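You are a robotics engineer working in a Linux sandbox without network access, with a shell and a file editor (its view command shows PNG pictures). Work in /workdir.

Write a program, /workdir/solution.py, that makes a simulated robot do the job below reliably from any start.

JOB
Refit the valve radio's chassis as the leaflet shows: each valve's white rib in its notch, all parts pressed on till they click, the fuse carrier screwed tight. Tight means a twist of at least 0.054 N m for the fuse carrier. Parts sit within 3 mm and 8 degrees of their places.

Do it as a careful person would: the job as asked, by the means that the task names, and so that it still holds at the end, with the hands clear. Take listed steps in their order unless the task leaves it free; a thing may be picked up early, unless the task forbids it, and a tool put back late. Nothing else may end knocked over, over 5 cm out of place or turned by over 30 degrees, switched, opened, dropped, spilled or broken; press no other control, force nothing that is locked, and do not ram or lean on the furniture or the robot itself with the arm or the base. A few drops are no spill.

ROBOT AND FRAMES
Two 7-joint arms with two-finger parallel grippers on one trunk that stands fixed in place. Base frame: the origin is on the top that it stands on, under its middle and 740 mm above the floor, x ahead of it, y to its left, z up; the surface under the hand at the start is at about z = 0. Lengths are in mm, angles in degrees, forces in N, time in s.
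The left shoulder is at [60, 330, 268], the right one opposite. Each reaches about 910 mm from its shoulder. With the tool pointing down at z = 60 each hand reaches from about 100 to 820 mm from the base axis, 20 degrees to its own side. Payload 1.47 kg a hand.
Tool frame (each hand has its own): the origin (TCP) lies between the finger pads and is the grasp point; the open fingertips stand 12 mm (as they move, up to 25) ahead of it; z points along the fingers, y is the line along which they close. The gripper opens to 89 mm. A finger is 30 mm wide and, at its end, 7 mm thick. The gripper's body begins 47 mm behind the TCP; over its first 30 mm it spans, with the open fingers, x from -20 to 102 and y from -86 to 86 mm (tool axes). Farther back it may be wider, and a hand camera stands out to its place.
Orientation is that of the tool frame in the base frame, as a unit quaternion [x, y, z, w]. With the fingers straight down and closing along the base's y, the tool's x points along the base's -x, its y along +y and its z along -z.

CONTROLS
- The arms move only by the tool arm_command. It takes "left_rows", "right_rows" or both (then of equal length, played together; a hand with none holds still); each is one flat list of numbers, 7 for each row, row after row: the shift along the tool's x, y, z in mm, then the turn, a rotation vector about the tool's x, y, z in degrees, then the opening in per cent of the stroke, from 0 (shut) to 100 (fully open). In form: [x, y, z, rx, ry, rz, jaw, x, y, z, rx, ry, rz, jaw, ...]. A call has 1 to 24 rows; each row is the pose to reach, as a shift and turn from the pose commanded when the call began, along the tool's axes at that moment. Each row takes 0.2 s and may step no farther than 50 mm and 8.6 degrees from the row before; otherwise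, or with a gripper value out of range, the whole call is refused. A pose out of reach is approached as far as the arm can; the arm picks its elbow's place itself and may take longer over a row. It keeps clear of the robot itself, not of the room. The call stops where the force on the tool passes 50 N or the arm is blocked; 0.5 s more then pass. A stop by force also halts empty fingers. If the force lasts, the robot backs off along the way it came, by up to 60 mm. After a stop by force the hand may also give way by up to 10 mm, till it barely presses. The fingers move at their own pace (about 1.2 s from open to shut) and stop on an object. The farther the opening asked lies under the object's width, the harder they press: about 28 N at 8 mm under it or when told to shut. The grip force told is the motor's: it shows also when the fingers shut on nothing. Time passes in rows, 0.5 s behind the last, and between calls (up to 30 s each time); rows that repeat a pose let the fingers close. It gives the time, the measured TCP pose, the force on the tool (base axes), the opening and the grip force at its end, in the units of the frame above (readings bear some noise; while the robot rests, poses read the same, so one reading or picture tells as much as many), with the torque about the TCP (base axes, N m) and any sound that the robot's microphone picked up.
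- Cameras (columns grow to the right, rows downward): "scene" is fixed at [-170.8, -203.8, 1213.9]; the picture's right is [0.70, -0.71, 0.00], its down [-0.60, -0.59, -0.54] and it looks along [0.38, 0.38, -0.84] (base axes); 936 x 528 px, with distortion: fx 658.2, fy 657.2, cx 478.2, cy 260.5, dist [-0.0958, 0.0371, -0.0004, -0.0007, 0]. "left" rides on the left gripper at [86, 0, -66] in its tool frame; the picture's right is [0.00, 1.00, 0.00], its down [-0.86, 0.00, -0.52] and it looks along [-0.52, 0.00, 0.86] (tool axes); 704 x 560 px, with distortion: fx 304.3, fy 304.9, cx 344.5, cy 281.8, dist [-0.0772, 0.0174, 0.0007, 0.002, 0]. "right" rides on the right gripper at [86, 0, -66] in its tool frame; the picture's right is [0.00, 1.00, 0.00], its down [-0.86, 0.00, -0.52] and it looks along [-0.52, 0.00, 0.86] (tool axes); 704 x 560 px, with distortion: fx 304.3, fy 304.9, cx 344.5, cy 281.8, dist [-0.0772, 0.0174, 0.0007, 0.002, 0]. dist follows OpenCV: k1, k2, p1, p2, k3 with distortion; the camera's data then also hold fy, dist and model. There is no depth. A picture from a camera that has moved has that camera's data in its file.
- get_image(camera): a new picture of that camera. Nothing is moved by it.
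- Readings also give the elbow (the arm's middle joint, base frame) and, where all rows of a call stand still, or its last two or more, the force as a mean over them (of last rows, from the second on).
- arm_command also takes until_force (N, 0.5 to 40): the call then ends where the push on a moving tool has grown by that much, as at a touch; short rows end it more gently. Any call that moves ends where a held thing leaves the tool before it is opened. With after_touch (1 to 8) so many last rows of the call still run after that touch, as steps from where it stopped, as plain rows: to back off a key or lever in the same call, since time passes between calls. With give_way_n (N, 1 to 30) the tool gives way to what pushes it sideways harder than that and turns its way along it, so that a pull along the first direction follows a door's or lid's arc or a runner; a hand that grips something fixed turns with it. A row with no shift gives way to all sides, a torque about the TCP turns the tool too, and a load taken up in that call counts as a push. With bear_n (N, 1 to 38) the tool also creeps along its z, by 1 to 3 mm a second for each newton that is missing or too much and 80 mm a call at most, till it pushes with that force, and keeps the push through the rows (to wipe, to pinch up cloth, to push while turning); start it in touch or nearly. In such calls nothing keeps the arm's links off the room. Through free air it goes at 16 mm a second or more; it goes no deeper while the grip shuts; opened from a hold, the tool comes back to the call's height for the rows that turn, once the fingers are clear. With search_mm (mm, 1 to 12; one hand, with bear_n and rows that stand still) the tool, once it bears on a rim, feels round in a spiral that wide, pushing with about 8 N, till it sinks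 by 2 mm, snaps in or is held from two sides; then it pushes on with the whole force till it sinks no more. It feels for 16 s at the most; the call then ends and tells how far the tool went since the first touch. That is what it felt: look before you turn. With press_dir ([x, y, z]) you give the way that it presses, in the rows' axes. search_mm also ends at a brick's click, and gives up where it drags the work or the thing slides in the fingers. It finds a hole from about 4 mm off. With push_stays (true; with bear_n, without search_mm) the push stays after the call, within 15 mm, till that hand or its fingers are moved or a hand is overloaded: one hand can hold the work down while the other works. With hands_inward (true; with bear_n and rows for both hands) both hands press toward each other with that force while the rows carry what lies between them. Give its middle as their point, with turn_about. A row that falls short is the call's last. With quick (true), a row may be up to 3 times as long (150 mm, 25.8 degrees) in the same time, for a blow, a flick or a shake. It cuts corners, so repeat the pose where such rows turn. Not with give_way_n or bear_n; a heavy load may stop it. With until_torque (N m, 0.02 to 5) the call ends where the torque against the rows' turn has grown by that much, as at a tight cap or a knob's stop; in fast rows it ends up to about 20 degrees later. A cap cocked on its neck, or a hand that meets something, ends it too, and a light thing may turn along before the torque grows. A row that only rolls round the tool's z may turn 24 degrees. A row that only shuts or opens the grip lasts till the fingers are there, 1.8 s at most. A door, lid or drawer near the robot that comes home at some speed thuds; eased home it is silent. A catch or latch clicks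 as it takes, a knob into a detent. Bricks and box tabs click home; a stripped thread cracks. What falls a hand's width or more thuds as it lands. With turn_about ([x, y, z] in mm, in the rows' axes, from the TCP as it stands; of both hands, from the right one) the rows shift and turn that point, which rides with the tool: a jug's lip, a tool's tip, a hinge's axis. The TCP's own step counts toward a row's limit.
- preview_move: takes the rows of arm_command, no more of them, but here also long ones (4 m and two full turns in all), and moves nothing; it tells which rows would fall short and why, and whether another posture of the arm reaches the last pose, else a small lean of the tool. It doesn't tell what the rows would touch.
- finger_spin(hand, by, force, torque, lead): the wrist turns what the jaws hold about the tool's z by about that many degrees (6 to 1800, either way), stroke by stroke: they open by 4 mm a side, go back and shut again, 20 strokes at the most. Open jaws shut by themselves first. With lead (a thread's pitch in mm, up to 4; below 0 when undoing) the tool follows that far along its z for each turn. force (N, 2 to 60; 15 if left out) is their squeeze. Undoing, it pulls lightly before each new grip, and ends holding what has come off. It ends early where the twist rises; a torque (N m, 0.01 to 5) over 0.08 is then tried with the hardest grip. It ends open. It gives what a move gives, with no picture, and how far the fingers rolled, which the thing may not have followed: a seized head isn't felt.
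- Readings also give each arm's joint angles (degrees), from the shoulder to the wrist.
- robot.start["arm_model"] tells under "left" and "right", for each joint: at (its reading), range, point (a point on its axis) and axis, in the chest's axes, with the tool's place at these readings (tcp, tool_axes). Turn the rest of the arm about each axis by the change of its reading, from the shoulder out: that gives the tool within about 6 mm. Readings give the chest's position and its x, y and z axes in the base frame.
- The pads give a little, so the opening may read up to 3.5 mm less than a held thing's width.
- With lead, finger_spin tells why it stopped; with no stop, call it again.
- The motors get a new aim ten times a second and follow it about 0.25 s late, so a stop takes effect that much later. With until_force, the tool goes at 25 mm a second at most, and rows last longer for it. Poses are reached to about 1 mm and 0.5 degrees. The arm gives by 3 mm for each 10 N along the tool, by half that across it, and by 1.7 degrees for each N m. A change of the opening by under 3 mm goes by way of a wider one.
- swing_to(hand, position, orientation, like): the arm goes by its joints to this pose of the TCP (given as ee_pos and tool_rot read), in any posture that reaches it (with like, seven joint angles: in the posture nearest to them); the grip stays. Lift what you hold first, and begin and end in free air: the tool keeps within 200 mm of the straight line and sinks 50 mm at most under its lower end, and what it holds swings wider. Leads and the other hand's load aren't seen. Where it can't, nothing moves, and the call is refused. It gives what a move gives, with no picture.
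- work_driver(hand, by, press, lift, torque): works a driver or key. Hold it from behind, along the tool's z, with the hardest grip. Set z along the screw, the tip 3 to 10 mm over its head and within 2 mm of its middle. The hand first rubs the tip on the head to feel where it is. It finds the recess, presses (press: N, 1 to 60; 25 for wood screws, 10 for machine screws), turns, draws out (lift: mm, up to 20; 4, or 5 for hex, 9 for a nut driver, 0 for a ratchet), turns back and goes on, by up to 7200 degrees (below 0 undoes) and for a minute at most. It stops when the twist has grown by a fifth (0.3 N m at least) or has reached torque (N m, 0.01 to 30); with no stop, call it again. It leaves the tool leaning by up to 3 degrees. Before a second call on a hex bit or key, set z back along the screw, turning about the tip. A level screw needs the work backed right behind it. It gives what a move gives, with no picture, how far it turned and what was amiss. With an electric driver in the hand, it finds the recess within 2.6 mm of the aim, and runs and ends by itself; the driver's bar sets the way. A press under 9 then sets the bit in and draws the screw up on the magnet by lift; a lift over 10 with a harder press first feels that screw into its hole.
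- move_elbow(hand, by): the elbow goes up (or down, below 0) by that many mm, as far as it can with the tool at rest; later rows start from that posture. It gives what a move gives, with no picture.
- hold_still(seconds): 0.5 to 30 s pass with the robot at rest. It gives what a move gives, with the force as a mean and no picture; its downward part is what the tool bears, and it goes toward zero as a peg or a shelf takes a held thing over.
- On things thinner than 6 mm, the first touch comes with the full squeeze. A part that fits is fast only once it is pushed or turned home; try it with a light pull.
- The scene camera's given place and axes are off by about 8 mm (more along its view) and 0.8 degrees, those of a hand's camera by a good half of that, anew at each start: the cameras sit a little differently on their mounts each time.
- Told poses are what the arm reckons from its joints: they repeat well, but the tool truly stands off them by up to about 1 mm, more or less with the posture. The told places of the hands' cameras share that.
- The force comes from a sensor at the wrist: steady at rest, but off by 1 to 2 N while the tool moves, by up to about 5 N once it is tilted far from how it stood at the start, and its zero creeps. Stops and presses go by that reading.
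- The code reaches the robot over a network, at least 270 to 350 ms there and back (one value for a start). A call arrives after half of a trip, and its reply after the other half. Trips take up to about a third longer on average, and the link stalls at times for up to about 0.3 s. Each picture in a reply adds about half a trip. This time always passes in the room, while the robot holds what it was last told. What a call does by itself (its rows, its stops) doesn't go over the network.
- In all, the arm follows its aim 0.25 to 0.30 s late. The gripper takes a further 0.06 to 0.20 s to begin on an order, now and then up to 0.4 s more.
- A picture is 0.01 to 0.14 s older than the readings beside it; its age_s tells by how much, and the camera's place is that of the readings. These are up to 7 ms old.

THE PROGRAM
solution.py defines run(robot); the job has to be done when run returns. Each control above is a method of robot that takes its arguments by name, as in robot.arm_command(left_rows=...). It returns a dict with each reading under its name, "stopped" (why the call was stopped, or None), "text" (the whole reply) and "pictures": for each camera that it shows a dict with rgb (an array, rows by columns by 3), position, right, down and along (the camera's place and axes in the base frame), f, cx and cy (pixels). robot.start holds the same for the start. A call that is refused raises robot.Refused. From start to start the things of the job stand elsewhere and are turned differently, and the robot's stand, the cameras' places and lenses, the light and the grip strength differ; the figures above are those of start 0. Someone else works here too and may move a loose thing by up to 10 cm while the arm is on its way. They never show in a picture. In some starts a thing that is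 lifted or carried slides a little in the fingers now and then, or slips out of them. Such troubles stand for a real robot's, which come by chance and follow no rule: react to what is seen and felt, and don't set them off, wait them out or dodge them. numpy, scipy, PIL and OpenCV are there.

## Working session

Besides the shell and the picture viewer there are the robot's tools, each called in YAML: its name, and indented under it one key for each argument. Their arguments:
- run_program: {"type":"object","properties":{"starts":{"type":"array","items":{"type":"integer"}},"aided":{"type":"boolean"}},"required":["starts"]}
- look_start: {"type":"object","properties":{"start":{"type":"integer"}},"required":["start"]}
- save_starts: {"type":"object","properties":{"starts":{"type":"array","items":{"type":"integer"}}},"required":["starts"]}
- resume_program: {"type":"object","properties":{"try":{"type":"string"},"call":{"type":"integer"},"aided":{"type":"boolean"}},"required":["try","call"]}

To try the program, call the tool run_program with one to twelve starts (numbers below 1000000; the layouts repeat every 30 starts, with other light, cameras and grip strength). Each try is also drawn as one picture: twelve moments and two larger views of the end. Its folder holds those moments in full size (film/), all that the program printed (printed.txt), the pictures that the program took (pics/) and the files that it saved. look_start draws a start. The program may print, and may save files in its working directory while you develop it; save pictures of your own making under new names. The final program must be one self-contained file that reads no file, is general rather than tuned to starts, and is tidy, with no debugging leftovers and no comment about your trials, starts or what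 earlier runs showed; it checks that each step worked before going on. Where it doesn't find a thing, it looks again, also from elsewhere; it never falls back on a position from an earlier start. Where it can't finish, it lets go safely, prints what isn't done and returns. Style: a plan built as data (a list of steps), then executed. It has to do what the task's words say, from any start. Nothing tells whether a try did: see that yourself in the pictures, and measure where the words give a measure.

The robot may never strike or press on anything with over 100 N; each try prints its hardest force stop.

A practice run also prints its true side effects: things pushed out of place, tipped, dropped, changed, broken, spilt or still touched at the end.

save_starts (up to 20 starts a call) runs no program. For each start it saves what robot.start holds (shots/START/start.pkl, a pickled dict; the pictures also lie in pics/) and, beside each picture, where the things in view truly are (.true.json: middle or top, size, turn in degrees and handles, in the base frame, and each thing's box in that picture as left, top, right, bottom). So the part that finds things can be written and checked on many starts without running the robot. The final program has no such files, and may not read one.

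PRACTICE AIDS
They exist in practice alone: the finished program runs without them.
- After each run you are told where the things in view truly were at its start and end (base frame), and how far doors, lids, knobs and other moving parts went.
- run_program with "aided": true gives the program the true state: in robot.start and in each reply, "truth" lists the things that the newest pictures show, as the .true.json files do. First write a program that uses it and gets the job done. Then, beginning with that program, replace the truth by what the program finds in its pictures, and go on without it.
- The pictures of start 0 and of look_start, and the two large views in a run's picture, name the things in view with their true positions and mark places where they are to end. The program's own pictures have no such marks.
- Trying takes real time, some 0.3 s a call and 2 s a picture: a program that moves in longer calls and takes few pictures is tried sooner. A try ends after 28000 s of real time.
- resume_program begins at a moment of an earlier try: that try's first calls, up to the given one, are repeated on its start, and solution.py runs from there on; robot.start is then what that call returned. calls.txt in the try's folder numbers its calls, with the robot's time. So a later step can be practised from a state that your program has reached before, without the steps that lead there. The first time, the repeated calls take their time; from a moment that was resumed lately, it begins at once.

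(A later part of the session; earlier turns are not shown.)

```bash
cd /workdir; cat src/g_parts.py
```

```text
@dataclass(eq=False)
class Thing:
    """One part, where it was last seen."""
    kind: Kind
    foot: np.ndarray
    axes: np.ndarray
    doubt: float = 0.0      # how far off its place may be
    trust: float = 0.0      # how much speaks for its being there
    seen: int = 0           # the number of the last look that showed it
    stripes: np.ndarray = field(default_factory=lambda: np.zeros((2, 180)))
    failed: list = field(default_factory=list)      # the hands and tool axes with which it has been tried
    misfits: list = field(default_factory=list)     # the steps in whose place it sits without a click

    @property
    def middle(self):
        return self.foot + self.axes[:, 2] * self.kind.height / 2

    @property
    def standing(self):
        return self.axes[2, 2] > 0.95

    def rings(self, count=24):
        return self.foot + self.kind.rings(count) @ self.axes.T

    def prism(self):
        kind, top = self.kind, self.rings(8)[..., 2].max()
        if abs(self.axes[2, 2]) < 0.95:
            return prism(self.middle, (kind.height / 2, max(kind.radius, kind.breadth)), bearing(self.axes[:, 2]), top)
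        if kind.breadth:
            return prism(self.middle, (kind.radius, kind.breadth), bearing(self.axes[:, 0]), top)
        return prism(self.middle, (0, 0), 0, top, kind.radius)

    def moved(self, change):
        """The same part shifted, and turned about its middle."""
        axes = spin(change[3:]) @ self.axes
        return Thing(self.kind, self.middle + change[:3] - axes[:, 2] * self.kind.height / 2, axes)

    def balls(self):
        return carry_balls(self.kind.balls(), self.foot, self.axes)

    def overlaps(self, other):
        return ball_gap(self.balls(), other.balls()) < -8

    def merge(self, other):
        """Take in a new sight of the same part."""
        self.trust = min(self.trust + other.trust, 4)
        moved = length(other.middle - self.middle) > 4 + 2 * (self.doubt + other.doubt)
        self.stripes = other.stripes + self.stripes * (not moved)
        if moved or other.doubt < self.doubt + 0.3:
            self.foot, self.doubt = other.foot, other.doubt
            if not self.standing:
                self.axes = other.axes
            elif self.kind.breadth:
                change = bearing(other.axes[:, 0]) - bearing(self.axes[:, 0])
                self.axes = turn(2, wrap(change, 360 / self.kind.symmetry)) @ self.axes


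# ---------------------------------------------------------------- finding parts in a picture

def unpack_network():
    """The layers of the small network that tells the kinds of part from the background."""
    packed = zlib.decompress(base64.b85decode("".join(NETWORK.split())))
    layers, at = {}, 0
    for name, (taps, inputs, outputs) in NETWORK_SHAPE.items():
        scale, bias = np.frombuffer(packed, "<f2", 2 * outputs, at).astype(np.float32).reshape(2, -1)
        weights = np.frombuffer(packed, np.int8, taps * inputs * outputs, at + 4 * outputs)
        layers[name] = weights.reshape(taps, inputs, outputs) * scale, bias
        at += 4 * outputs + weights.size
    return layers


def run_network(layers, rgb):
    """At half size, for each pixel: log odds of background and of each kind, height on the part, log odds of a rib."""
    def mix(name, image):
        return image @ layers[name][0][0] + layers[name][1]

    def convolve(name, image, spread=1):
        (weights, bias), (rows, columns, _) = layers[name], image.shape
        padded = np.pad(np.maximum(image, 0), ((spread, spread), (spread, spread), (0, 0)))
        image = image + bias
        for tap, (i, j) in zip(weights, itertools.product((0, spread, 2 * spread), repeat=2)):
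            image += padded[i:i + rows, j:j + columns] @ tap
        return image

    def gather(image, size):
        patches = np.lib.stride_tricks.sliding_window_view(image, (size, size, image.shape[2]))[::2, ::2]
        return patches.reshape(*patches.shape[:2], -1)

    rows, columns, _ = rgb.shape
    image = (tone(rgb) - np.float32((4.7, 4.5, 4.2))) @ np.float32(((0.6, 1.8, 1.5), (0.6, 0, -3), (0.6, -1.8, 1.5)))
    image = np.pad(image, ((1, 1 + -rows % 16), (1, 1 + -columns % 16), (0, 0)), "edge")
    levels = [convolve("e1", mix("stem", gather(image, 4)))]
    for level in "234":
        levels.append(convolve("e" + level, mix("d" + level, gather(np.maximum(levels[-1], 0), 2))))
    image = convolve("f4", levels.pop(), 2)
    for level in "321":
        image = convolve("g" + level, levels.pop() + mix("u" + level, np.maximum(image, 0)).repeat(2, 0).repeat(2, 1))
    return mix("out", np.maximum(image, 0))[:rows // 2, :columns // 2]


def segment(layers, view, expected):
    """Chances of the kinds, heights on the parts and chances of a rib; what is near is judged in a halved picture."""
    outputs = run_network(layers, view.rgb)
    size = outputs.shape[1::-1]
    pixels = level_grid((0, 0), view.size, 16, 0)[..., :2] + 8
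    ground = cv2.resize(length(view.on_level(pixels, 10) - view.position), size)
    near = (view.focal[0] / np.minimum(ground, view.cover(expected)[::2, ::2]) - 1.6).clip(0, 0.6) / 0.6
    if near.any():
        coarse = cv2.resize(run_network(layers, cv2.resize(view.rgb, size, interpolation=cv2.INTER_AREA)), size)
        outputs = outputs + near[..., None].astype(np.float32) * (coarse - outputs)
    odds = np.exp(outputs[..., :-2] - outputs[..., :-2].max(-1, keepdims=True))
    return (odds / odds.sum(-1, keepdims=True), (outputs[..., -2].clip(-1, 1) + 1) / 2,
            (np.tanh(outputs[..., -1] / 2) + 1) / 2)


class Sighting:
    """The parts in one picture: fits their shapes to the pixels that the network gives to their kind."""

    SLIDE, SLIDE_AND_TURN = np.eye(6)[[0, 1]], np.eye(6)[[0, 1, 5]]
    FAINTEST, LEASH = 0.6, 30.0

    def __init__(self, view, layers, fixed, expected):
        self.view, self.fixed = view, fixed
        balls = np.concatenate([np.zeros((0, 4))] + [thing.balls() for thing in expected])
        self.chances, self.heights, self.ribs = segment(layers, view, balls)
        self.labels = self.chances.argmax(-1)
        self.unclaimed = self.labels > 0
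        self.chassis_due, self.chassis_found, self.true_eye = 0, 0, (view.position, view.axes)

    def as_told(self, point):
        """Where a point of the chassis lies as the arm reckons it in this posture."""
        return self.view.position + self.view.axes @ ((point - self.true_eye[0]) @ self.true_eye[1])

    def scale(self, point):
        """Pixels to a millimetre at a point."""
        return self.view.focal[0] / length(point - self.view.position)

    def weight(self, thing):
        return min(self.scale(thing.middle), 1.7) ** 2 * (self.scale(thing.middle) > self.FAINTEST)

    def hold(self, thing):
        """Leave out a part that is in the hand, and what lies behind it."""
        self.claim(thing)
        self.view.robot_depth = np.minimum(self.view.robot_depth, self.view.cover(thing.balls()))

    def hulls(self, thing):
        """The thing's slices, each as its outline's corners in space and in the picture."""
        rings = thing.rings()
        slices = np.concatenate([rings[:-1], rings[1:]], 1)
        pixels = self.view.project(slices)
        corners = [cv2.convexHull(each.astype(np.float32), returnPoints=False)[:, 0] for each in pixels]
        return [(slices[i, which], pixels[i, which]) for i, which in enumerate(corners)]

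    def contour(self, thing):
        """Points on the thing's outline, and the outward direction in the picture at each."""
        hulls, points, normals = self.hulls(thing), [], []
        outward = [unit((np.roll(pixels, -1, 0) - pixels)[:, ::-1] * (1, -1)) for _, pixels in hulls]
        for (corners, pixels), directions in zip(hulls, outward):
            run = np.r_[0, np.cumsum(length(np.roll(pixels, -1, 0) - pixels))]
            edge, share = np.divmod(np.interp(np.arange(1, run[-1], 3), run, np.arange(len(run))), 1)
            edge = edge.astype(int)
            points.append(corners[edge] + share[:, None] * (np.roll(corners, -1, 0) - corners)[edge])
            normals.append(directions[edge])
        points, normals = np.concatenate(points), np.concatenate(normals)
        probes = self.view.project(points) + 0.3 * normals
        outer = np.all([(probes @ directions.T > (pixels * directions).sum(-1)).any(-1)
                        for (_, pixels), directions in zip(hulls, outward)], 0)
        return points[outer], normals[outer]

    def silhouette(self, thing):
        mask = np.zeros(self.labels.shape, np.uint8)
        for _, pixels in self.hulls(thing):
            cv2.fillConvexPoly(mask, (8 * pixels - 4).round().astype(np.int32), 1, cv2.LINE_4, 4)
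        return mask

    def in_sight(self, points):
        return self.view.sees(points)[0] & ~hidden(self.view.position, points, self.fixed)

    def refine(self, thing, moves):
        """Shift and turn a thing, by these moves only, till its outline lies on the edge of its pixels."""
        own = np.dstack([self.chances[..., KINDS.index(thing.kind) + 1], self.chances[..., 0]])
        total, information = np.zeros(len(moves)), np.eye(len(moves)) / self.LEASH ** 2
        scale, fitted = self.scale(thing.middle), thing.moved(np.zeros(6))
        for window in 3 + scale * np.array([7, 4, 2, 1]):
            points, normals = self.contour(fitted)
            seen = self.in_sight(points)
            if seen.sum() < 8:
                break
            points, normals = points[seen], normals[seen]
            pixels, steps = self.view.project(points), np.arange(-window, window + 0.1, 0.5)
            inside, ground = np.moveaxis(sample(own, (pixels[:, None] + normals[:, None] * steps[:, None] - 0.5) / 2), -1, 0)
            lead, rows = inside - ground, np.arange(len(points))
            edges = (lead[:, :-1] > 0) & (lead[:, 1:] <= 0) & (inside[:, :-1] > 0.3)
            at = np.where(edges, abs(steps[:-1] + 0.25), np.inf).argmin(1)
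            shifts = steps[at] + 0.5 * lead[rows, at] / np.maximum(lead[rows, at] - lead[rows, at + 1], 1e-6)
            flows = moves[:, None, :3] + np.cross(np.radians(moves[:, None, 3:]), points - fitted.middle)
            rates = ((self.view.project(points + 0.1 * flows) - pixels) * normals).sum(-1).T / 0.1
            change = np.zeros(len(moves))
            for _ in range(3):
                weights = edges.any(1) / (1 + ((shifts - rates @ change) / (0.25 * window)) ** 2) / 6
                information = rates.T @ (weights[:, None] * rates) + np.eye(len(moves)) / self.LEASH ** 2
                change = np.linalg.solve(information, rates.T @ (weights * shifts) - total / self.LEASH ** 2)
            total += change
            fitted = thing.moved(total @ moves)
        fitted.doubt = math.sqrt(np.linalg.inv(information)[:2, :2].trace()) + 0.3 / scale
        return fitted

    def support(self, thing):
        """How much of the thing is in plain view, and how much of that is shown as its kind."""
        rings = thing.rings(8)
        rings = 0.7 * rings + 0.3 * rings.mean(1, keepdims=True)
        levels = np.linspace(0.1, 0.9, 7) * thing.kind.height
        shares = np.array([np.interp(levels, [z for z, _ in thing.kind.profile], row) for row in np.eye(len(rings))])
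        points = np.tensordot(shares.T, rings, 1).reshape(-1, 3)
        column, row = (self.view.project(points) // 2).clip(0, self.view.size // 2 - 1).astype(int).T
        own = self.labels[row, column] == KINDS.index(thing.kind) + 1
        plain = self.in_sight(points) & (own | (self.labels[row, column] == 0))
        return plain.mean(), own[plain].mean() if plain.any() else 0.0

    def claim(self, thing):
        """Mark a thing's pixels as accounted for."""
        own = self.labels == KINDS.index(thing.kind) + 1
        self.unclaimed &= ~(own & (cv2.dilate(self.silhouette(thing), np.ones((5, 5))) > 0))

    def guesses(self, kind, pixels, heights, level):
        """Ways in which a part of this kind could make these pixels: standing, then lying."""
        votes = self.view.on_level(pixels, level + heights * kind.height)
        few = votes[::1 + len(votes) // 150]
        crowd = length(few[:, None, :2] - few[:, :2]) < 1.2 * kind.radius + kind.breadth / 2
        foot = np.r_[few[crowd[crowd.sum(1).argmax()], :2].mean(0), level]
        foot[:2] += 0.4 * kind.radius * unit(foot - self.view.position)[:2]
        for yaw in np.arange(0, 360 / kind.symmetry, 30) if kind.breadth else [0]:
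            yield Thing(kind, foot, turn(2, yaw))
        spots = self.view.on_level(pixels, level + kind.radius)
        middle = spots.mean(0)
        uphill = (heights - heights.mean()) @ (spots - middle)
        longest = np.linalg.svd(spots - middle, full_matrices=False)[2][0]
        for way in (longest * np.sign(longest @ uphill + 1e-9), uphill):
            axes = turn(2, bearing(way)) @ turn(1, 90)
            yield Thing(kind, middle - axes[:, 2] * kind.height / 2, axes)

    def agreement(self, thing, patch):
        """How well a thing's silhouette and the heights on it agree with a patch of pixels, 0 to 1."""
        mask = self.silhouette(thing) > 0
        row, column = np.nonzero(mask & patch)
        if len(row) < 4:
            return 0.0
        rays = self.view.rays(np.c_[column, row][::1 + len(row) // 100] * 2 + 0.5)
        heights = self.heights[row, column][::1 + len(row) // 100] * thing.kind.height
        spines = thing.foot + heights[:, None] * thing.axes[:, 2] - self.view.position
        apart = length(np.cross(spines, rays)) - math.hypot(thing.kind.radius, thing.kind.breadth)
        plain, shown = self.support(thing)
        return shown * (plain > 0.2) * math.sqrt(len(row) / patch.sum()) * (apart < 3).mean()

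    def things(self, levels):
        """The parts that account for the unclaimed pixels; levels tells what a spot may stand on."""
        found = []
        for label in np.unique(self.labels[self.unclaimed]):
            kind = KINDS[label - 1]
            for _ in range(6):
                count, patches, sizes, _ = cv2.connectedComponentsWithStats(
                    (self.unclaimed & (self.labels == label)).astype(np.uint8))
                if count < 2 or sizes[1:, cv2.CC_STAT_AREA].max() < 10:
                    break
                patch = patches == 1 + sizes[1:, cv2.CC_STAT_AREA].argmax()
                thing = self.explain(kind, patch, levels)
                if thing:
                    found.append(thing)
                    self.claim(thing)
                else:
                    self.unclaimed &= ~patch
        return found

    def explain(self, kind, patch, levels):
        row, column = np.nonzero(patch)
        pixels, best, chosen = np.c_[column, row] * 2 + 0.5, 0.5, None
        for level in (0.0, PLATE_TOP):
            spot = self.view.on_level(pixels.mean(0), level + kind.radius)
            scale = self.scale(spot)
            if scale < self.FAINTEST or level not in levels(spot) or 4 * len(row) < 0.6 * (scale * kind.radius) ** 2:
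                continue
            for guess in self.guesses(kind, pixels, self.heights[row, column], level):
                if guess.standing or best < 0.85:
                    thing = self.refine(guess, self.SLIDE if guess.standing and not kind.breadth else self.SLIDE_AND_TURN)
                    score = self.agreement(thing, patch) - 0.1 * (not thing.standing) - 0.1 * (level > 0)
                    if score > best:
                        best, chosen = score, thing
        if chosen is None or chosen.doubt > 10:
            return None
        chosen.doubt += 20 * max(0.0, 0.85 - best)
        chosen.trust = self.weight(chosen) * min(1.0, 2.5 * (best - 0.5)) * self.support(chosen)[0]
        if kind.keyed and chosen.standing and self.scale(chosen.foot) > 1:
            chosen.stripes = self.stripes(chosen)
        return chosen

    def stripes(self, thing):
        """Round a standing valve's base, in steps of 2 degrees: the weighted chance of its rib, and the weights."""
        outward = circle(1, 0, 180)
        points = thing.foot + RIB_RADIUS * outward[:, None] + np.outer((3.5, 6.5, 9.5, 12.5), UP)
        offsets = self.view.position - points
        facing = (unit(offsets) * outward[:, None]).sum(-1)[:, 0]
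        eave = max((radius - RIB_RADIUS) / (height - 10.5) for height, radius in thing.kind.profile[2:])
        cells = (self.view.project(points) - 0.5) / 2
        own = sample(self.chances[..., KINDS.index(thing.kind) + 1], cells)
        plain = (self.in_sight(points) & (own > 0.3)).all(1) & (facing > 0.22 + 0.6 * eave)
        weights = plain * (facing * self.view.focal[0] / length(offsets[:, 0])) ** 4
        return np.array([weights * sample(self.ribs, cells).mean(1), weights])


def rib_bearing(stripes):
    """Where the white rib points, or None where it has not been seen."""
    chance = stripes[0] / (stripes[1] + 0.01)
    peak = np.convolve(np.tile(chance, 3), np.ones(7), "same")[180:360].argmax()
    near = np.arange(peak - 9, peak + 10)
    if chance[peak] < 0.55 or stripes[1, near[3:-3] % 180].min() < 0.08:
        return None
    return 2 * np.average(near, weights=np.maximum(chance[near % 180] - 0.3 * chance[peak], 0))
```

```bash
cd /workdir; cat src/h_bench.py src/i_plan.py
```

```text
# ---------------------------------------------------------------- what the pictures have shown of the table

# What stands up from the bare chassis: middle, radius and top.
STUBS = [*(((u, v), 17, 55) for u, v in ((-135, 75), (-72, 75), (-135, 12), (-15, 12), (105, 12))),
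         *(((u, 75), 15.5, 57) for u in (-12, 45)), *(((u, 12), 13, 84) for u in (-75, 45)),
         *(((u, -62), 4, 63) for u in (-148, -103, -58)), *(((u, -80), 4, 60) for u in (5, 69, 133)),
         ((109, 76), 14, 90), ((146, 76), 9, 95)]
CAMERA = np.array([86.4, 0, -66.3])
TALLEST = max(kind.height for kind in KINDS)


def level_prism(top):
    return prism((0, 0), (3000, 3000), 0, top)


class Bench:
    """The walls, the leaflet, the chassis and the parts, as far as they have been seen."""

    def __init__(self, arms):
        self.arms, self.layers, self.chassis = arms, unpack_network(), Chassis()
        self.edges = np.array([660, max((arms.balls("left") @ (0, 1, 0, 1)).max() + 20, SHOULDER["left"][1] + 170)])
        self.edge_found = False
        self.leaflet = None
        self.loose, self.fitted = [], []
        self.looks = 0
        self.cells = level_grid((-30, -630), (720, 1100), 30, 20).reshape(-1, 3)
        self.covered = np.zeros(len(self.cells))

    def room(self):
        """The robot's stand, the walls behind the table's edges, the leaflet, and the other kit to its right."""
        back, left = self.edges + 15
        prisms = MAST + ARM_FEET + [prism((back + 1000, 0), (1000, 3000), 0, 3000),
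                                    prism((0, left + 1000), (3000, 1000), 0, 3000)]
        if self.leaflet is None:
            return prisms + [prism((1430, 0), (1000, 3000), 0, 275), level_prism(150)]
        (x, y, yaw), (run, _, top) = self.leaflet, LEAFLET_RISE
        return prisms + [prism(turn(2, yaw) @ (102, 0, 0) + (x, y, 0), (110, LEAFLET_HALF + 3), yaw, top, lean=run / top),
                         prism((x + 100, y - 1250), (150, 550), 0, 300), prism((400, y - 1200), (400, 550), 0, 150)]

    def built(self):
        """The chassis with all that stands on it."""
        place, yaw = self.chassis.place, self.chassis.yaw
        return ([prism(place((0, 0, 0)), PLATE_HALF, yaw, PLATE_TOP),
                 prism(place((*TRANSFORMER[0], 0)), TRANSFORMER[1], yaw, 82)]
                + [prism(place((*middle, 0)), (0, 0), 0, top, radius) for middle, radius, top in STUBS]
                + [self.seated(step).prism() for step in self.fitted])

    def screens(self):
        """The large things that may hide a part."""
        return MAST + (self.built()[:2] if self.leaflet else [])

    def obstacles(self, but=None):
        """What a gripper has to keep clear of when it goes down, beside the table itself."""
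        return self.room() + self.built() + [thing.prism() for thing in self.loose if thing is not but]

    def airspace(self):
        """What a swing has to keep clear of, wherever the loose parts may be by now."""
        if self.leaflet is None:
            return self.room()
        return self.room() + self.skyline()

    def skyline(self):
        standing = self.built() + [thing.prism() for thing in self.loose]
        return [each for each in standing if each.top > TALLEST + 1] + [level_prism(TALLEST)]

    def seated(self, step):
        """A step's part as it is to sit."""
        return Thing(step.kind, self.chassis.place(step.seat), turn(2, self.chassis.yaw - 90 * step.kind.keyed))

    def off_chassis(self, points):
        """How far points lie outside the chassis' outline."""
        local = (points - self.chassis.place((0, 0, 0))) @ turn(2, self.chassis.yaw)
        return (abs(local[..., :2]) - PLATE_HALF).max(-1)

    def on_table(self, points, margin=0):
        """Which points lie on the stretch of the table that belongs to the job."""
        return ((points[..., :2] < self.edges - margin) & (points[..., :2] > (margin - 50, self.leaflet[1] - 570))).all(-1)

    def levels(self, spot):
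        """The heights at which something seen at this spot may rest."""
        outside = self.off_chassis(spot)
        return [0.0] * bool(outside > -25 and self.on_table(spot, -30)) + [PLATE_TOP] * bool(outside < 15)

    def view(self, camera, pictures=None):
        picture = (pictures or self.arms.robot.get_image(camera=camera)["pictures"])[camera]
        if camera in HANDS:
            position, axes = self.arms.pose(camera)
            picture = {**picture, "position": position + axes @ CAMERA}
        robot = np.concatenate([self.arms.balls(hand, laden=False) for hand in HANDS])
        return View(camera, picture, robot, self.chassis.mount(camera))

    def locate(self, views):
        """Find the chassis, and the leaflet behind it, in some pictures; tells whether both were there."""
        score, x, y, yaw = match_chassis(views)
        if score < 0.25:
            return False
        self.chassis.guess(x, y, yaw)
        if not sum(self.chassis.fit(view, self.built())[1] for view in views if view.camera in HANDS):
            return False
        for view in views:
            view.correct(self.chassis.mount(view.camera))
        self.cells[:, 2] = 20 + PLATE_TOP * (self.off_chassis(self.cells) < 0)
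        if self.leaflet is None:
            score, *leaflet = find_leaflet(views, y)
            self.leaflet = leaflet if score > 0.12 else None
        return self.leaflet is not None

    def measure_edges(self, views):
        x, y, _ = self.leaflet
        back = table_edge(views, 0, (y + 250, y + 500), x)[0]
        left, self.edge_found = table_edge(views, 1, (50, 480), y + 300)
        self.edges = np.array([max(back, x + LEAFLET_RISE[0] + 30), left if self.edge_found else max(left, self.edges[1])])

    def look(self, hand, held=None):
        """Take a picture with a hand's camera and learn from it; the held part's pixels are left out."""
        view, seated = self.view(hand), [self.seated(step) for step in self.fitted]
        sighting = Sighting(view, self.layers, self.screens(), self.loose + seated + [held] * bool(held))
        if held:
            sighting.hold(held)
        sighting.chassis_due, sighting.chassis_found = self.chassis.fit(view, self.built())
        sighting.true_eye = view.position, view.axes
        view.correct(self.chassis.mount(hand))
        for thing in seated:
            sighting.claim(thing)
        self.looks += 1
        self.absorb(sighting, seated)
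        self.covered = np.maximum(self.covered, self.clarity(view.position, view.axes, self.cells, self.arms.balls(hand)))
        return sighting

    def clarity(self, eye, axes, points, own):
        """In how many pixels a millimetre of level ground at these points shows to a hand's camera."""
        offsets = points - eye
        local, distance = offsets @ axes, length(offsets)
        clarity = (abs(local[:, :2]) < local[:, 2:] * (1.05, 0.85)).all(-1) * 304 * -offsets[:, 2] / distance ** 2
        shown = np.flatnonzero(clarity > 0.2)
        balls = np.concatenate([own, *(self.arms.balls(hand)[:8] for hand in HANDS)])
        along = unit(offsets[shown]) @ (balls[:, :3] - eye).T
        near = (along > balls[:, 3]) & (along < distance[shown, None])
        blocked = (near & (length(balls[:, :3] - eye) ** 2 - along ** 2 < (balls[:, 3] + 5) ** 2)).any(-1)
        clarity[shown[blocked | hidden(eye, points[shown], self.screens())]] = 0
        return clarity * (clarity > 0.2)

    def absorb(self, sighting, seated):
        """Weigh the parts found in a picture against those known."""
        fresh = [thing for thing in sighting.things(self.levels) if not any(map(thing.overlaps, seated))]
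        for known in self.loose:
            known.doubt = min(known.doubt + 0.2, max(known.doubt, 3))
            same = [thing for thing in fresh if thing.kind is known.kind and thing.standing == known.standing
                    and length(thing.middle - known.middle) < min(10 + 2 * (thing.doubt + known.doubt), 28)]
            if same:
                fresh.remove(same[0])
                known.merge(same[0])
                known.seen = self.looks
                continue
            plain, shown = sighting.support(known)
            if plain > 0.6 and shown < 0.2:
                known.trust -= 2 * plain * sighting.weight(known)
        for thing in fresh:
            thing.seen = self.looks
            for known in self.loose:
                if known.trust > 0 and known.overlaps(thing):
                    known.trust, thing.trust = known.trust - max(thing.trust, 0), thing.trust - known.trust
        self.loose = [thing for thing in self.loose + fresh if thing.trust > 0]
        for thing in self.loose:
            if thing.kind.keyed and thing.standing:
                thing.axes = turn(2, rib_bearing(thing.stripes) or 0)

    def stock(self, kind):
        """The loose parts of a kind, the surest first."""
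        return sorted((thing for thing in self.loose if thing.kind is kind), key=lambda thing: -thing.trust)

    def loosen(self, balls):
        """Count the snapped part that these balls touch as loose again, standing in its place."""
        gaps = {step: prism_gaps(balls, [self.seated(step).prism()]).min() for step in self.fitted if step.kind is not FUSE}
        if gaps and min(gaps.values()) < 6:
            step = min(gaps, key=gaps.get)
            thing = self.seated(step)
            thing.trust = 4
            thing.stripes = np.array([abs(wrap(np.arange(0, 360, 2) - bearing(thing.axes[:, 0]))) < 7, np.ones(180)])
            self.fitted.remove(step)
            self.loose.append(thing)


# ---------------------------------------------------------------- choosing grips and postures

FINGER_ROOM = 5.0
PITCHES = (0, 15, 30, 45)
Stop = namedtuple("Stop", "cost joints lift")


class Grip(namedtuple("Grip", "position axes width")):
    """The tool in a part's frame, and the part's width between the pads; one grip or an array of them."""

    def tool(self, thing):
        return thing.foot + self.position @ thing.axes.T, thing.axes @ self.axes

    def part(self, kind, position, axes):
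        own = axes @ self.axes.T
        return Thing(kind, position - own @ self.position, own)

    def single(self, index):
        return Grip(self.position[index], self.axes[index], self.width)

    def turned(self, yaws):
        """The same grip at other places round the part's axis."""
        return Grip(turn(2, yaws) @ self.position, turn(2, yaws) @ self.axes, self.width)


def like_turns(kind):
    """The turns about its axis that leave a part the same."""
    return np.arange(0, 360, 360 / (kind.symmetry or 24))


def grips(thing, pitch, tight=False):
    """Arrays of grips that lean by this much from a part's axis; for a tight spot also high and off-centre ones."""
    kind = thing.kind
    sides = [(np.arange(0, 360, 15), kind.radius)]
    if kind.breadth:
        sides = [((90, 270), kind.radius), ((0, 180), kind.breadth)]
    floors = {kind.floor, max(kind.floor, kind.waist()[-1] - 12)} if tight else {kind.floor}
    for (yaws, half), lean in itertools.product(sides, {pitch, -pitch}):
        yaw, floor, shift = np.array(list(itertools.product(yaws, floors, (0, -8, 8) if tight else (0,))), float).T
        axes = tool_axes(yaw, lean)
        height = floor + 10.3 * math.cos(math.radians(pitch)) + 15 * math.sin(math.radians(pitch))
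        grip = Grip(np.outer(height, UP) + shift[:, None] * turn(2, yaw)[..., 0] - 14 * axes[..., 2], axes, 2 * half)
        positions, frames = grip.tool(thing)
        if not thing.standing:
            tips = carry_balls(hand_balls(grip.width)[len(BODY_BALLS):], positions, frames) @ (0, 0, 1, -1)
            rise = np.maximum(thing.rings(8)[..., 2].min() + 4 - tips.min(-1), 0)
            grip = grip._replace(position=grip.position + np.outer(rise, thing.axes[2]))
        x, _, z = np.moveaxis((np.outer(kind.waist(), UP) - grip.position[:, None]) @ axes, -1, 0)
        upright = carry_balls(BODY_BALLS, grip.position, axes) @ (0, 0, 1, -1)
        sound = (((abs(x) < 14.5) & (z > -12) & (z < 24)).sum(-1) > 6) & (upright.min(-1) > 7)
        sound &= (abs(frames[:, 2, 1]) < 0.1) & (frames[:, 2, 2] < -0.4)
        if sound.any():
            yield grip.single(sound)


def squeezed(width):
    """Balls that cover the gripper while it closes on this width and opens again."""
    return np.r_[hand_balls(width + 2 * FINGER_ROOM), hand_balls(width)[len(BODY_BALLS):]]


class Planner:
    """Finds how a hand can get to a part and to the part's place, while the other hand is parked."""

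    def __init__(self, arms, bench):
        self.arms, self.bench = arms, bench

    def parkings(self, hand):
        """Clear postures with the hand high up, those farthest from the other arm first."""
        joints = np.array([(q1, q2, 0, q4, 0, 180 - q2 - q4, self.arms.joints(hand)[6].clip(-100, 100))
                           for q1 in range(-75, 31, 15) for q2, q4 in ((-20, 110), (-30, 125))], float)
        spare = self.arms.gaps(hand, joints, self.bench.airspace(), hand_balls(FULL_OPENING), self.arms.balls(OTHER[hand])[:8])
        return joints[spare[:, 0] > min(30, spare[:, 0].max() - 1)]

    def parked(self, hand):
        return self.arms.balls(hand, self.parkings(hand)[0])

    def clearance(self, grip, thing, ways):
        """The gripper's least room on its way out from a part in these directions; none if the part would catch."""
        obstacles, steps = self.bench.obstacles(but=thing), np.array([0, 12, 25, 45, 70, 100])
        obstacles = [each for each in obstacles if prism_gaps(np.r_[thing.middle, 0], [each]) < 300]
        shifts = np.pad(steps[:, None] * ways[..., None, :], ((0, 0), (0, 0), (0, 1)))[:, :, None]
        balls = carry_balls(squeezed(grip.width), *grip.tool(thing))
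        room = tool_gap(balls, obstacles)
        free = room > 0
        room[free] = tool_gap(balls[free, None] + shifts[free], obstacles).min(-1)
        part = prism_gaps(thing.balls() + shifts, obstacles).min(-1)
        return np.where(part.min(-1) >= np.minimum(part[:, 0] - 0.5, 1), room, -1)

    def stops(self, hand, grip, thing, tight=False):
        """For each grip on a part there: the cost, the posture in the free air above it, and the way up to that."""
        (positions, axes), gripper, others = grip.tool(thing), squeezed(grip.width), self.parked(OTHER[hand])
        costs, joints, lifts = np.full(len(axes), np.inf), np.zeros((len(axes), 7)), np.zeros((len(axes), 3))
        ways = [UP + slant * np.cross(axes[:, :, 1], UP) for slant in ((0, 0.6, -0.6) if tight else (0,))]
        rooms = np.array([self.clearance(grip, thing, way).clip(None, 8) for way in ways])
        room, ways = rooms.max(0), np.array(ways)[rooms.argmax(0), np.arange(len(axes))]
        free = np.argsort(-room, kind="stable")[:min((room > 1.5).sum(), 48)]
        if len(free):
            balls = carry_balls(gripper, positions[free], axes[free])
            balls = np.concatenate([balls, np.tile(thing.balls(), (len(free), 1, 1))], 1)
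            rises = np.arange(12, 200, 12.0)[:, None, None] * ways[free]
            high = tool_gap(balls + np.pad(rises, ((0, 0), (0, 0), (0, 1)))[:, :, None], self.bench.skyline()) > 24
            lifts[free] = rises[np.where(high.any(0), high.argmax(0), -1), np.arange(len(free))]
            joints[free], costs[free] = self.arms.settle(
                hand, positions[free] + lifts[free], axes[free], self.bench.airspace(), gripper, others,
                room=2, ranks=range(0, 60, 4) if tight else (0, 3, 7, 12, 20))
            free = free[np.isfinite(costs[free])]
        if len(free):
            way = glide(hand, joints[free], -lifts[free], 3)
            spare = self.arms.gaps(hand, np.nan_to_num(way), self.bench.obstacles(but=thing), gripper, others).min(1)
            good = np.isfinite(way).all((1, 2)) & (spare >= (1, 20, 35)).all(-1)
            strain = abs(way[:, -1] - joints[free]).max(-1) / 4 + np.maximum(posture_cost(way[:, -1]) - 30, 0)
            costs[free] += np.where(good, strain + 4 * (8 - room[free]), np.inf)
        return Stop(costs, joints, lifts)

    def fetching(self, thing, target, pitches, busy, tight=False):
        """The hand, grip and stop to pick a part with, so that it can go on to a target (None: anywhere)."""
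        best = (np.inf, None)
        for pitch, hand in itertools.product(pitches, sorted(HANDS, key=lambda hand: hand != busy)):
            extra = 1.5 * abs(pitch - pitches[0]) + 20 * (hand != busy)
            reach = max(length(each.middle - SHOULDER[hand]) for each in (thing, target or thing))
            for grip in grips(thing, pitch, tight) if extra + 20 < best[0] and reach < 900 else ():
                stops = self.stops(hand, grip, thing, tight)
                costs = stops.cost + extra + self.dislike(hand, grip, thing)
                if target and costs.min() < best[0]:
                    costs = costs + self.onward(hand, grip, target, np.isfinite(costs))
                index = costs.argmin()
                if costs[index] < best[0]:
                    best = costs[index], (hand, grip.single(index), Stop(*(each[index] for each in stops)))
        return best[1]

    def shifting(self, thing, busy):
        """Any way to pick a part up, in order to stand it elsewhere."""
        plain, tight = (PITCHES, (0, 8, 15, 23, 30, 38, 45, 60)) if thing.standing else ((45,), (45, 53, 38, 60, 30))
        return self.fetching(thing, None, plain, busy) or self.fetching(thing, None, tight, busy, tight=True)

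    def hindrances(self, thing, busy):
        """The loose parts without which a part could be picked up."""
        loose = self.bench.loose
        near = sorted((other for other in loose if other is not thing and other.kind is not BLOCK
                       and length(other.middle - thing.middle) < 200), key=lambda other: length(other.middle - thing.middle))
        for group in [[other] for other in near[:4]] + [near[:count] for count in range(2, len(near) + 1)]:
            self.bench.loose = [other for other in loose if other not in group]
            freed = self.shifting(thing, busy)
            self.bench.loose = loose
            if freed:
                return group[::-1]
        return []

    @staticmethod
    def dislike(hand, grip, thing):
        """The cost of grips like those that have failed, and of those that turn a rib from the camera."""
        costs = np.zeros(len(grip.axes))
        for failed_hand, failed_axes in thing.failed:
            alike = np.einsum("nij,ij->n", grip.tool(thing)[1], failed_axes) > 2.75
            costs += alike * (80 if failed_hand == hand else 40)
        return costs + 20 * thing.kind.keyed * (1 - grip.axes[:, 0, 0])

    def onward(self, hand, grip, target, wanted):
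        """For each wanted grip the cost of putting the part on the target, in the best of its like turns."""
        costs, wanted = np.full(len(wanted), np.inf), np.flatnonzero(wanted)
        if target.kind.keyed:
            costs[wanted] = self.stops(hand, grip.single(wanted), target).cost
        else:
            costs[wanted] = self.stops(hand, grip.single(wanted[0]).turned(like_turns(target.kind)), target).cost.min()
        return costs

    def putting(self, hand, grip, target, yaws):
        """The target in the best of these turns, and the stop above it; None where there is no way."""
        stops = self.stops(hand, grip.turned(yaws), target)
        index = stops.cost.argmin()
        if not np.isfinite(stops.cost[index]):
            return None
        return Thing(target.kind, target.foot, target.axes @ turn(2, yaws[index])), Stop(*(each[index] for each in stops))

    def spots(self, hand, near):
        """Free spots on the table that a hand can reach, the roomiest and handiest first."""
        bench = self.bench
        cells = bench.cells * (1, 1, 0)
        room = np.minimum(prism_gaps(np.c_[cells + UP, 0 * bench.covered], bench.obstacles()),
                          prism_gaps(np.c_[cells + 100 * UP, 0 * bench.covered], bench.room()) - 60)
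        reach = np.array([length((cells - SHOULDER[each])[:, :2]) for each in (hand, near)])
        usable = (bench.on_table(cells, 90) & (cells[:, 1] > bench.leaflet[1] - 390) & (bench.covered > 0.5)
                  & (room > 42) & ((reach > 170) & (reach < 760)).all(0))
        worth = np.minimum(room, 110) - 0.4 * np.maximum(abs(reach - 430) - 140, 0).sum(0) - 0.05 * bench.off_chassis(cells)
        chosen = []
        for cell in cells[usable][np.argsort(-worth[usable])]:
            if all(length(cell - other) > 50 for other in chosen):
                chosen.append(cell)
        return chosen
```

```bash
cd /workdir; cat src/j_scout.py src/x_plan.py
```

```text
# ---------------------------------------------------------------- looking round

class Scout:
    """Takes the hands' cameras to where they show what is still unknown."""

    def __init__(self, arms, bench, planner):
        self.arms, self.bench, self.planner = arms, bench, planner
        self.random = np.random.default_rng(0)
        self.busy = None
        self.first_views = {camera: bench.view(camera, arms.reply["pictures"]) for camera in ("scene", *HANDS)}
        self.sights = {hand: arms.pose(hand)[1].T @ self.first_views[hand].axes for hand in HANDS}

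    def park(self, hand):
        for joints in self.planner.parkings(hand)[:4]:
            if self.can_go(hand, joints):
                return self.arms.swing(hand, joints, self.bench.airspace())
        raise NoWay(f"the {hand} arm cannot get out of the way")

    def can_go(self, hand, joints):
        return self.arms.route(hand, joints, self.bench.airspace()) is not None

    def go(self, hand, joints):
        """Swing an arm into a posture, with the other one parked."""
        if self.busy != hand:
            self.park(OTHER[hand])
            self.busy = hand
        self.arms.swing(hand, joints, self.bench.airspace())

    def visit(self, targets, worth, distances, hands=HANDS):
        """Bring a camera to the most rewarding of some poses that face the targets; returns its hand."""
        options, count = [], 70
        for hand in hands:
            sight = self.sights[hand]
            axes = tool_axes(self.random.uniform(0, 360, count), self.random.choice((-30, -15, 0, 0, 15, 30), count))
            rays = axes @ sight @ unit(np.array([0, -0.25, 1]))
            eyes = self.random.choice(targets, count) - rays * self.random.uniform(*distances, (count, 1))
            positions = eyes - axes @ CAMERA
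            joints, costs = self.arms.settle(hand, positions, axes, self.bench.airspace(),
                                             hand_balls(self.arms.opening(hand)), self.planner.parked(OTHER[hand]))
            behind_mast = (positions[:, 0] < 120) & (positions[:, 1] * SHOULDER[hand][1] < 0)
            for i in np.flatnonzero((costs < 130) & ~behind_mast):
                gain = worth(hand, eyes[i], axes[i] @ sight, self.arms.balls(hand, joints[i]))
                options.append((gain / (80 + costs[i] + 30 * (hand != self.busy)), hand, joints[i]))
        for gain, hand, joints in sorted(options, key=lambda option: -option[0])[:5]:
            if gain > 0:
                try:
                    self.go(hand, joints)
                    return hand
                except NoWay:
                    continue
        return None

    def find_chassis(self, views):
        """Look over the table from high up till the chassis and the leaflet are found."""
        bench, unseen = self.bench, np.ones(len(self.bench.cells), bool)

        def worth(_, eye, axes, own):
            return (bench.clarity(eye, axes, bench.cells[unseen], own) > 0.35).sum()

        for attempt in range(10):
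            hand = self.visit(bench.cells[unseen], worth, (470, 600))
            if hand:
                views.append(bench.view(hand))
                unseen &= bench.clarity(*views[-1].told, bench.cells, self.arms.balls(hand)) < 0.35
            if attempt >= 2 and bench.locate(views):
                return
            unseen |= unseen.mean() < 0.2
        raise Trouble("the chassis or its leaflet is nowhere to be seen")

    def calibrate(self, hand):
        """Pictures of the chassis with the hand turned all ways, which tell how its camera sits."""
        points, yaws, views = self.bench.chassis.place(self.bench.chassis.points[::6]), [], []

        def worth(_, eye, axes, own):
            novelty = min([80, *abs(wrap(np.array(yaws) - bearing(axes[:, 0])))]) + 5
            return novelty * self.bench.clarity(eye, axes, points, own).clip(0, 1).sum()

        for _ in range(4):
            if self.visit(points, worth, (250, 400), [hand]) or self.visit(points, worth, (400, 560), [hand]):
                views.append(self.bench.look(hand).view)
                yaws.append(bearing(views[-1].axes[:, 0]))
        return views

    def sweep(self, clarity, done=lambda: False, views=None):
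        """Look at the table till all of it has been seen this clearly, or till the search is done."""
        bench = self.bench
        for _ in range(16):
            beyond = (0, 0 if bench.edge_found else 120, 0)
            wanted = (bench.on_table(bench.cells - beyond, 15) & (bench.covered < clarity)
                      & (prism_gaps(np.c_[bench.cells, 0 * bench.covered], bench.room()[:-2] + bench.screens()) > 10))
            cells = bench.cells[wanted]

            def worth(_, eye, axes, own):
                return (bench.clarity(eye, axes, cells, own) > clarity).sum() - 2

            hand = not done() and len(cells) and self.visit(cells, worth, (170 / clarity, 230 / clarity))
            if not hand:
                return
            view = bench.look(hand).view
            if views is not None:
                views.append(view)
                bench.measure_edges(views)

    def survey(self):
        views = list(self.first_views.values())
        self.find_chassis(views)
        self.bench.measure_edges(views)
        for hand in sorted(HANDS, key=lambda hand: length(self.bench.chassis.place((0, 0, 0)) - SHOULDER[hand])):
            views += self.calibrate(hand)
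        self.bench.measure_edges(views)
        self.sweep(0.58, views=views)

    def find(self, kind, count):
        """So many loose parts of a kind; where fewer are known, the table is searched anew, and closer."""
        def enough():
            return len(self.bench.stock(kind)) >= count

        for clarity in (0.58, 0.8, 1.0):
            if not enough():
                self.bench.covered[:] = 0
                self.sweep(clarity, done=enough)
        return self.bench.stock(kind)[:count]

    def find_rib(self, valve):
        """Look at a standing valve from round about till its rib shows; tells whether it did."""
        outward = circle(1, 0, 36)
        for _ in range(7):
            if valve not in self.bench.loose or rib_bearing(valve.stripes) is not None:
                break
            points, others = valve.foot + 15 * outward + 4 * UP, self.bench.obstacles(but=valve)
            unseen = 0.02 + (valve.stripes[1, ::5] < 0.1) * (1 + 9 * (valve.stripes[0] > 0.5 * valve.stripes[1] + 1e-3)[::5])

            def worth(_, eye, axes, own):
                facing = (unit(eye - points) * outward).sum(-1) * 304 / length(eye - points)
                shown = (self.bench.clarity(eye, axes, points, own) > 0) & ~hidden(eye, points, others)
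                return (unseen * shown * (facing > 0.5) * facing).sum()

            hand = self.visit([valve.foot + 25 * UP], worth, (200, 280))
            if hand:
                self.bench.look(hand)
        return rib_bearing(valve.stripes) is not None


# ---------------------------------------------------------------- the plan

# A step: the kind of part, the place of its foot in the chassis' frame, and how it is made fast.
Step = namedtuple("Step", "kind seat finish")
PLAN = [
    Step(KNOB, (5, -80, 47.6), Fitter.press),
    Step(KNOB, (69, -80, 47.6), Fitter.press),
    Step(KNOB, (133, -80, 47.6), Fitter.press),
    Step(COILS[0], (-58, -62, 45), Fitter.press),
    Step(COILS[1], (-103, -62, 45), Fitter.press),
    Step(COILS[2], (-148, -62, 45), Fitter.press),
    Step(FUSE, (146, 76, 85), Fitter.screw),
    Step(LINK, (109, 76, 82), Fitter.press),
    Step(CAPACITOR, (-12, 75, 45), Fitter.press),
    Step(CAPACITOR, (45, 75, 45), Fitter.press),
    Step(FILTER, (-75, 12, 45), Fitter.press),
    Step(FILTER, (45, 12, 45), Fitter.press),
    Step(BLUE, (105, 12, 45), Fitter.press),
    Step(GOLD, (-15, 12, 45), Fitter.press),
    Step(RED, (-135, 12, 45), Fitter.press),
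    Step(SILVER, (-72, 75, 45), Fitter.press),
    Step(BLACK, (-135, 75, 45), Fitter.press),
    Step(CAN, (-135, 12, 45), Fitter.cover),
    Step(CAN, (-15, 12, 45), Fitter.cover),
    Step(CAN, (105, 12, 45), Fitter.cover),
]
PATIENCE = 14       # goes in a row that fit no further part, before the job is given up


def open_steps(fitter):
    return [step for step in PLAN if step not in fitter.bench.fitted]


def attempt(fitter, action, *arguments):
    """Run an action; after a trouble, tell of it and bring the hand back up."""
    try:
        action(*arguments)
        return True
    except (Trouble, fitter.robot.Refused) as trouble:
        print("trouble:", trouble)
        fitter.rise()
        return False


def execute(fitter):
    """Work through the plan in its order; places for like parts are filled in any order."""
    goes, fewest = 0, len(PLAN)
    while goes < PATIENCE and (steps := open_steps(fitter)):
        attempt(fitter, fitter.advance, [step for step in steps if step.kind is steps[0].kind])
        left = len(open_steps(fitter))
        goes, fewest = 0 if left < fewest else goes + 1, min(left, fewest)


def run(robot):
    fitter = Fitter(robot)
    if any(attempt(fitter, fitter.scout.survey) for _ in range(3)):
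        execute(fitter)
    any(attempt(fitter, fitter.wind_up) for _ in range(3))
    for step in open_steps(fitter):
        print(f"not done: the {step.kind.name} at {step.seat[:2]} on the chassis")
    print(f"{len(fitter.bench.fitted)} of {len(PLAN)} parts are fitted")
```

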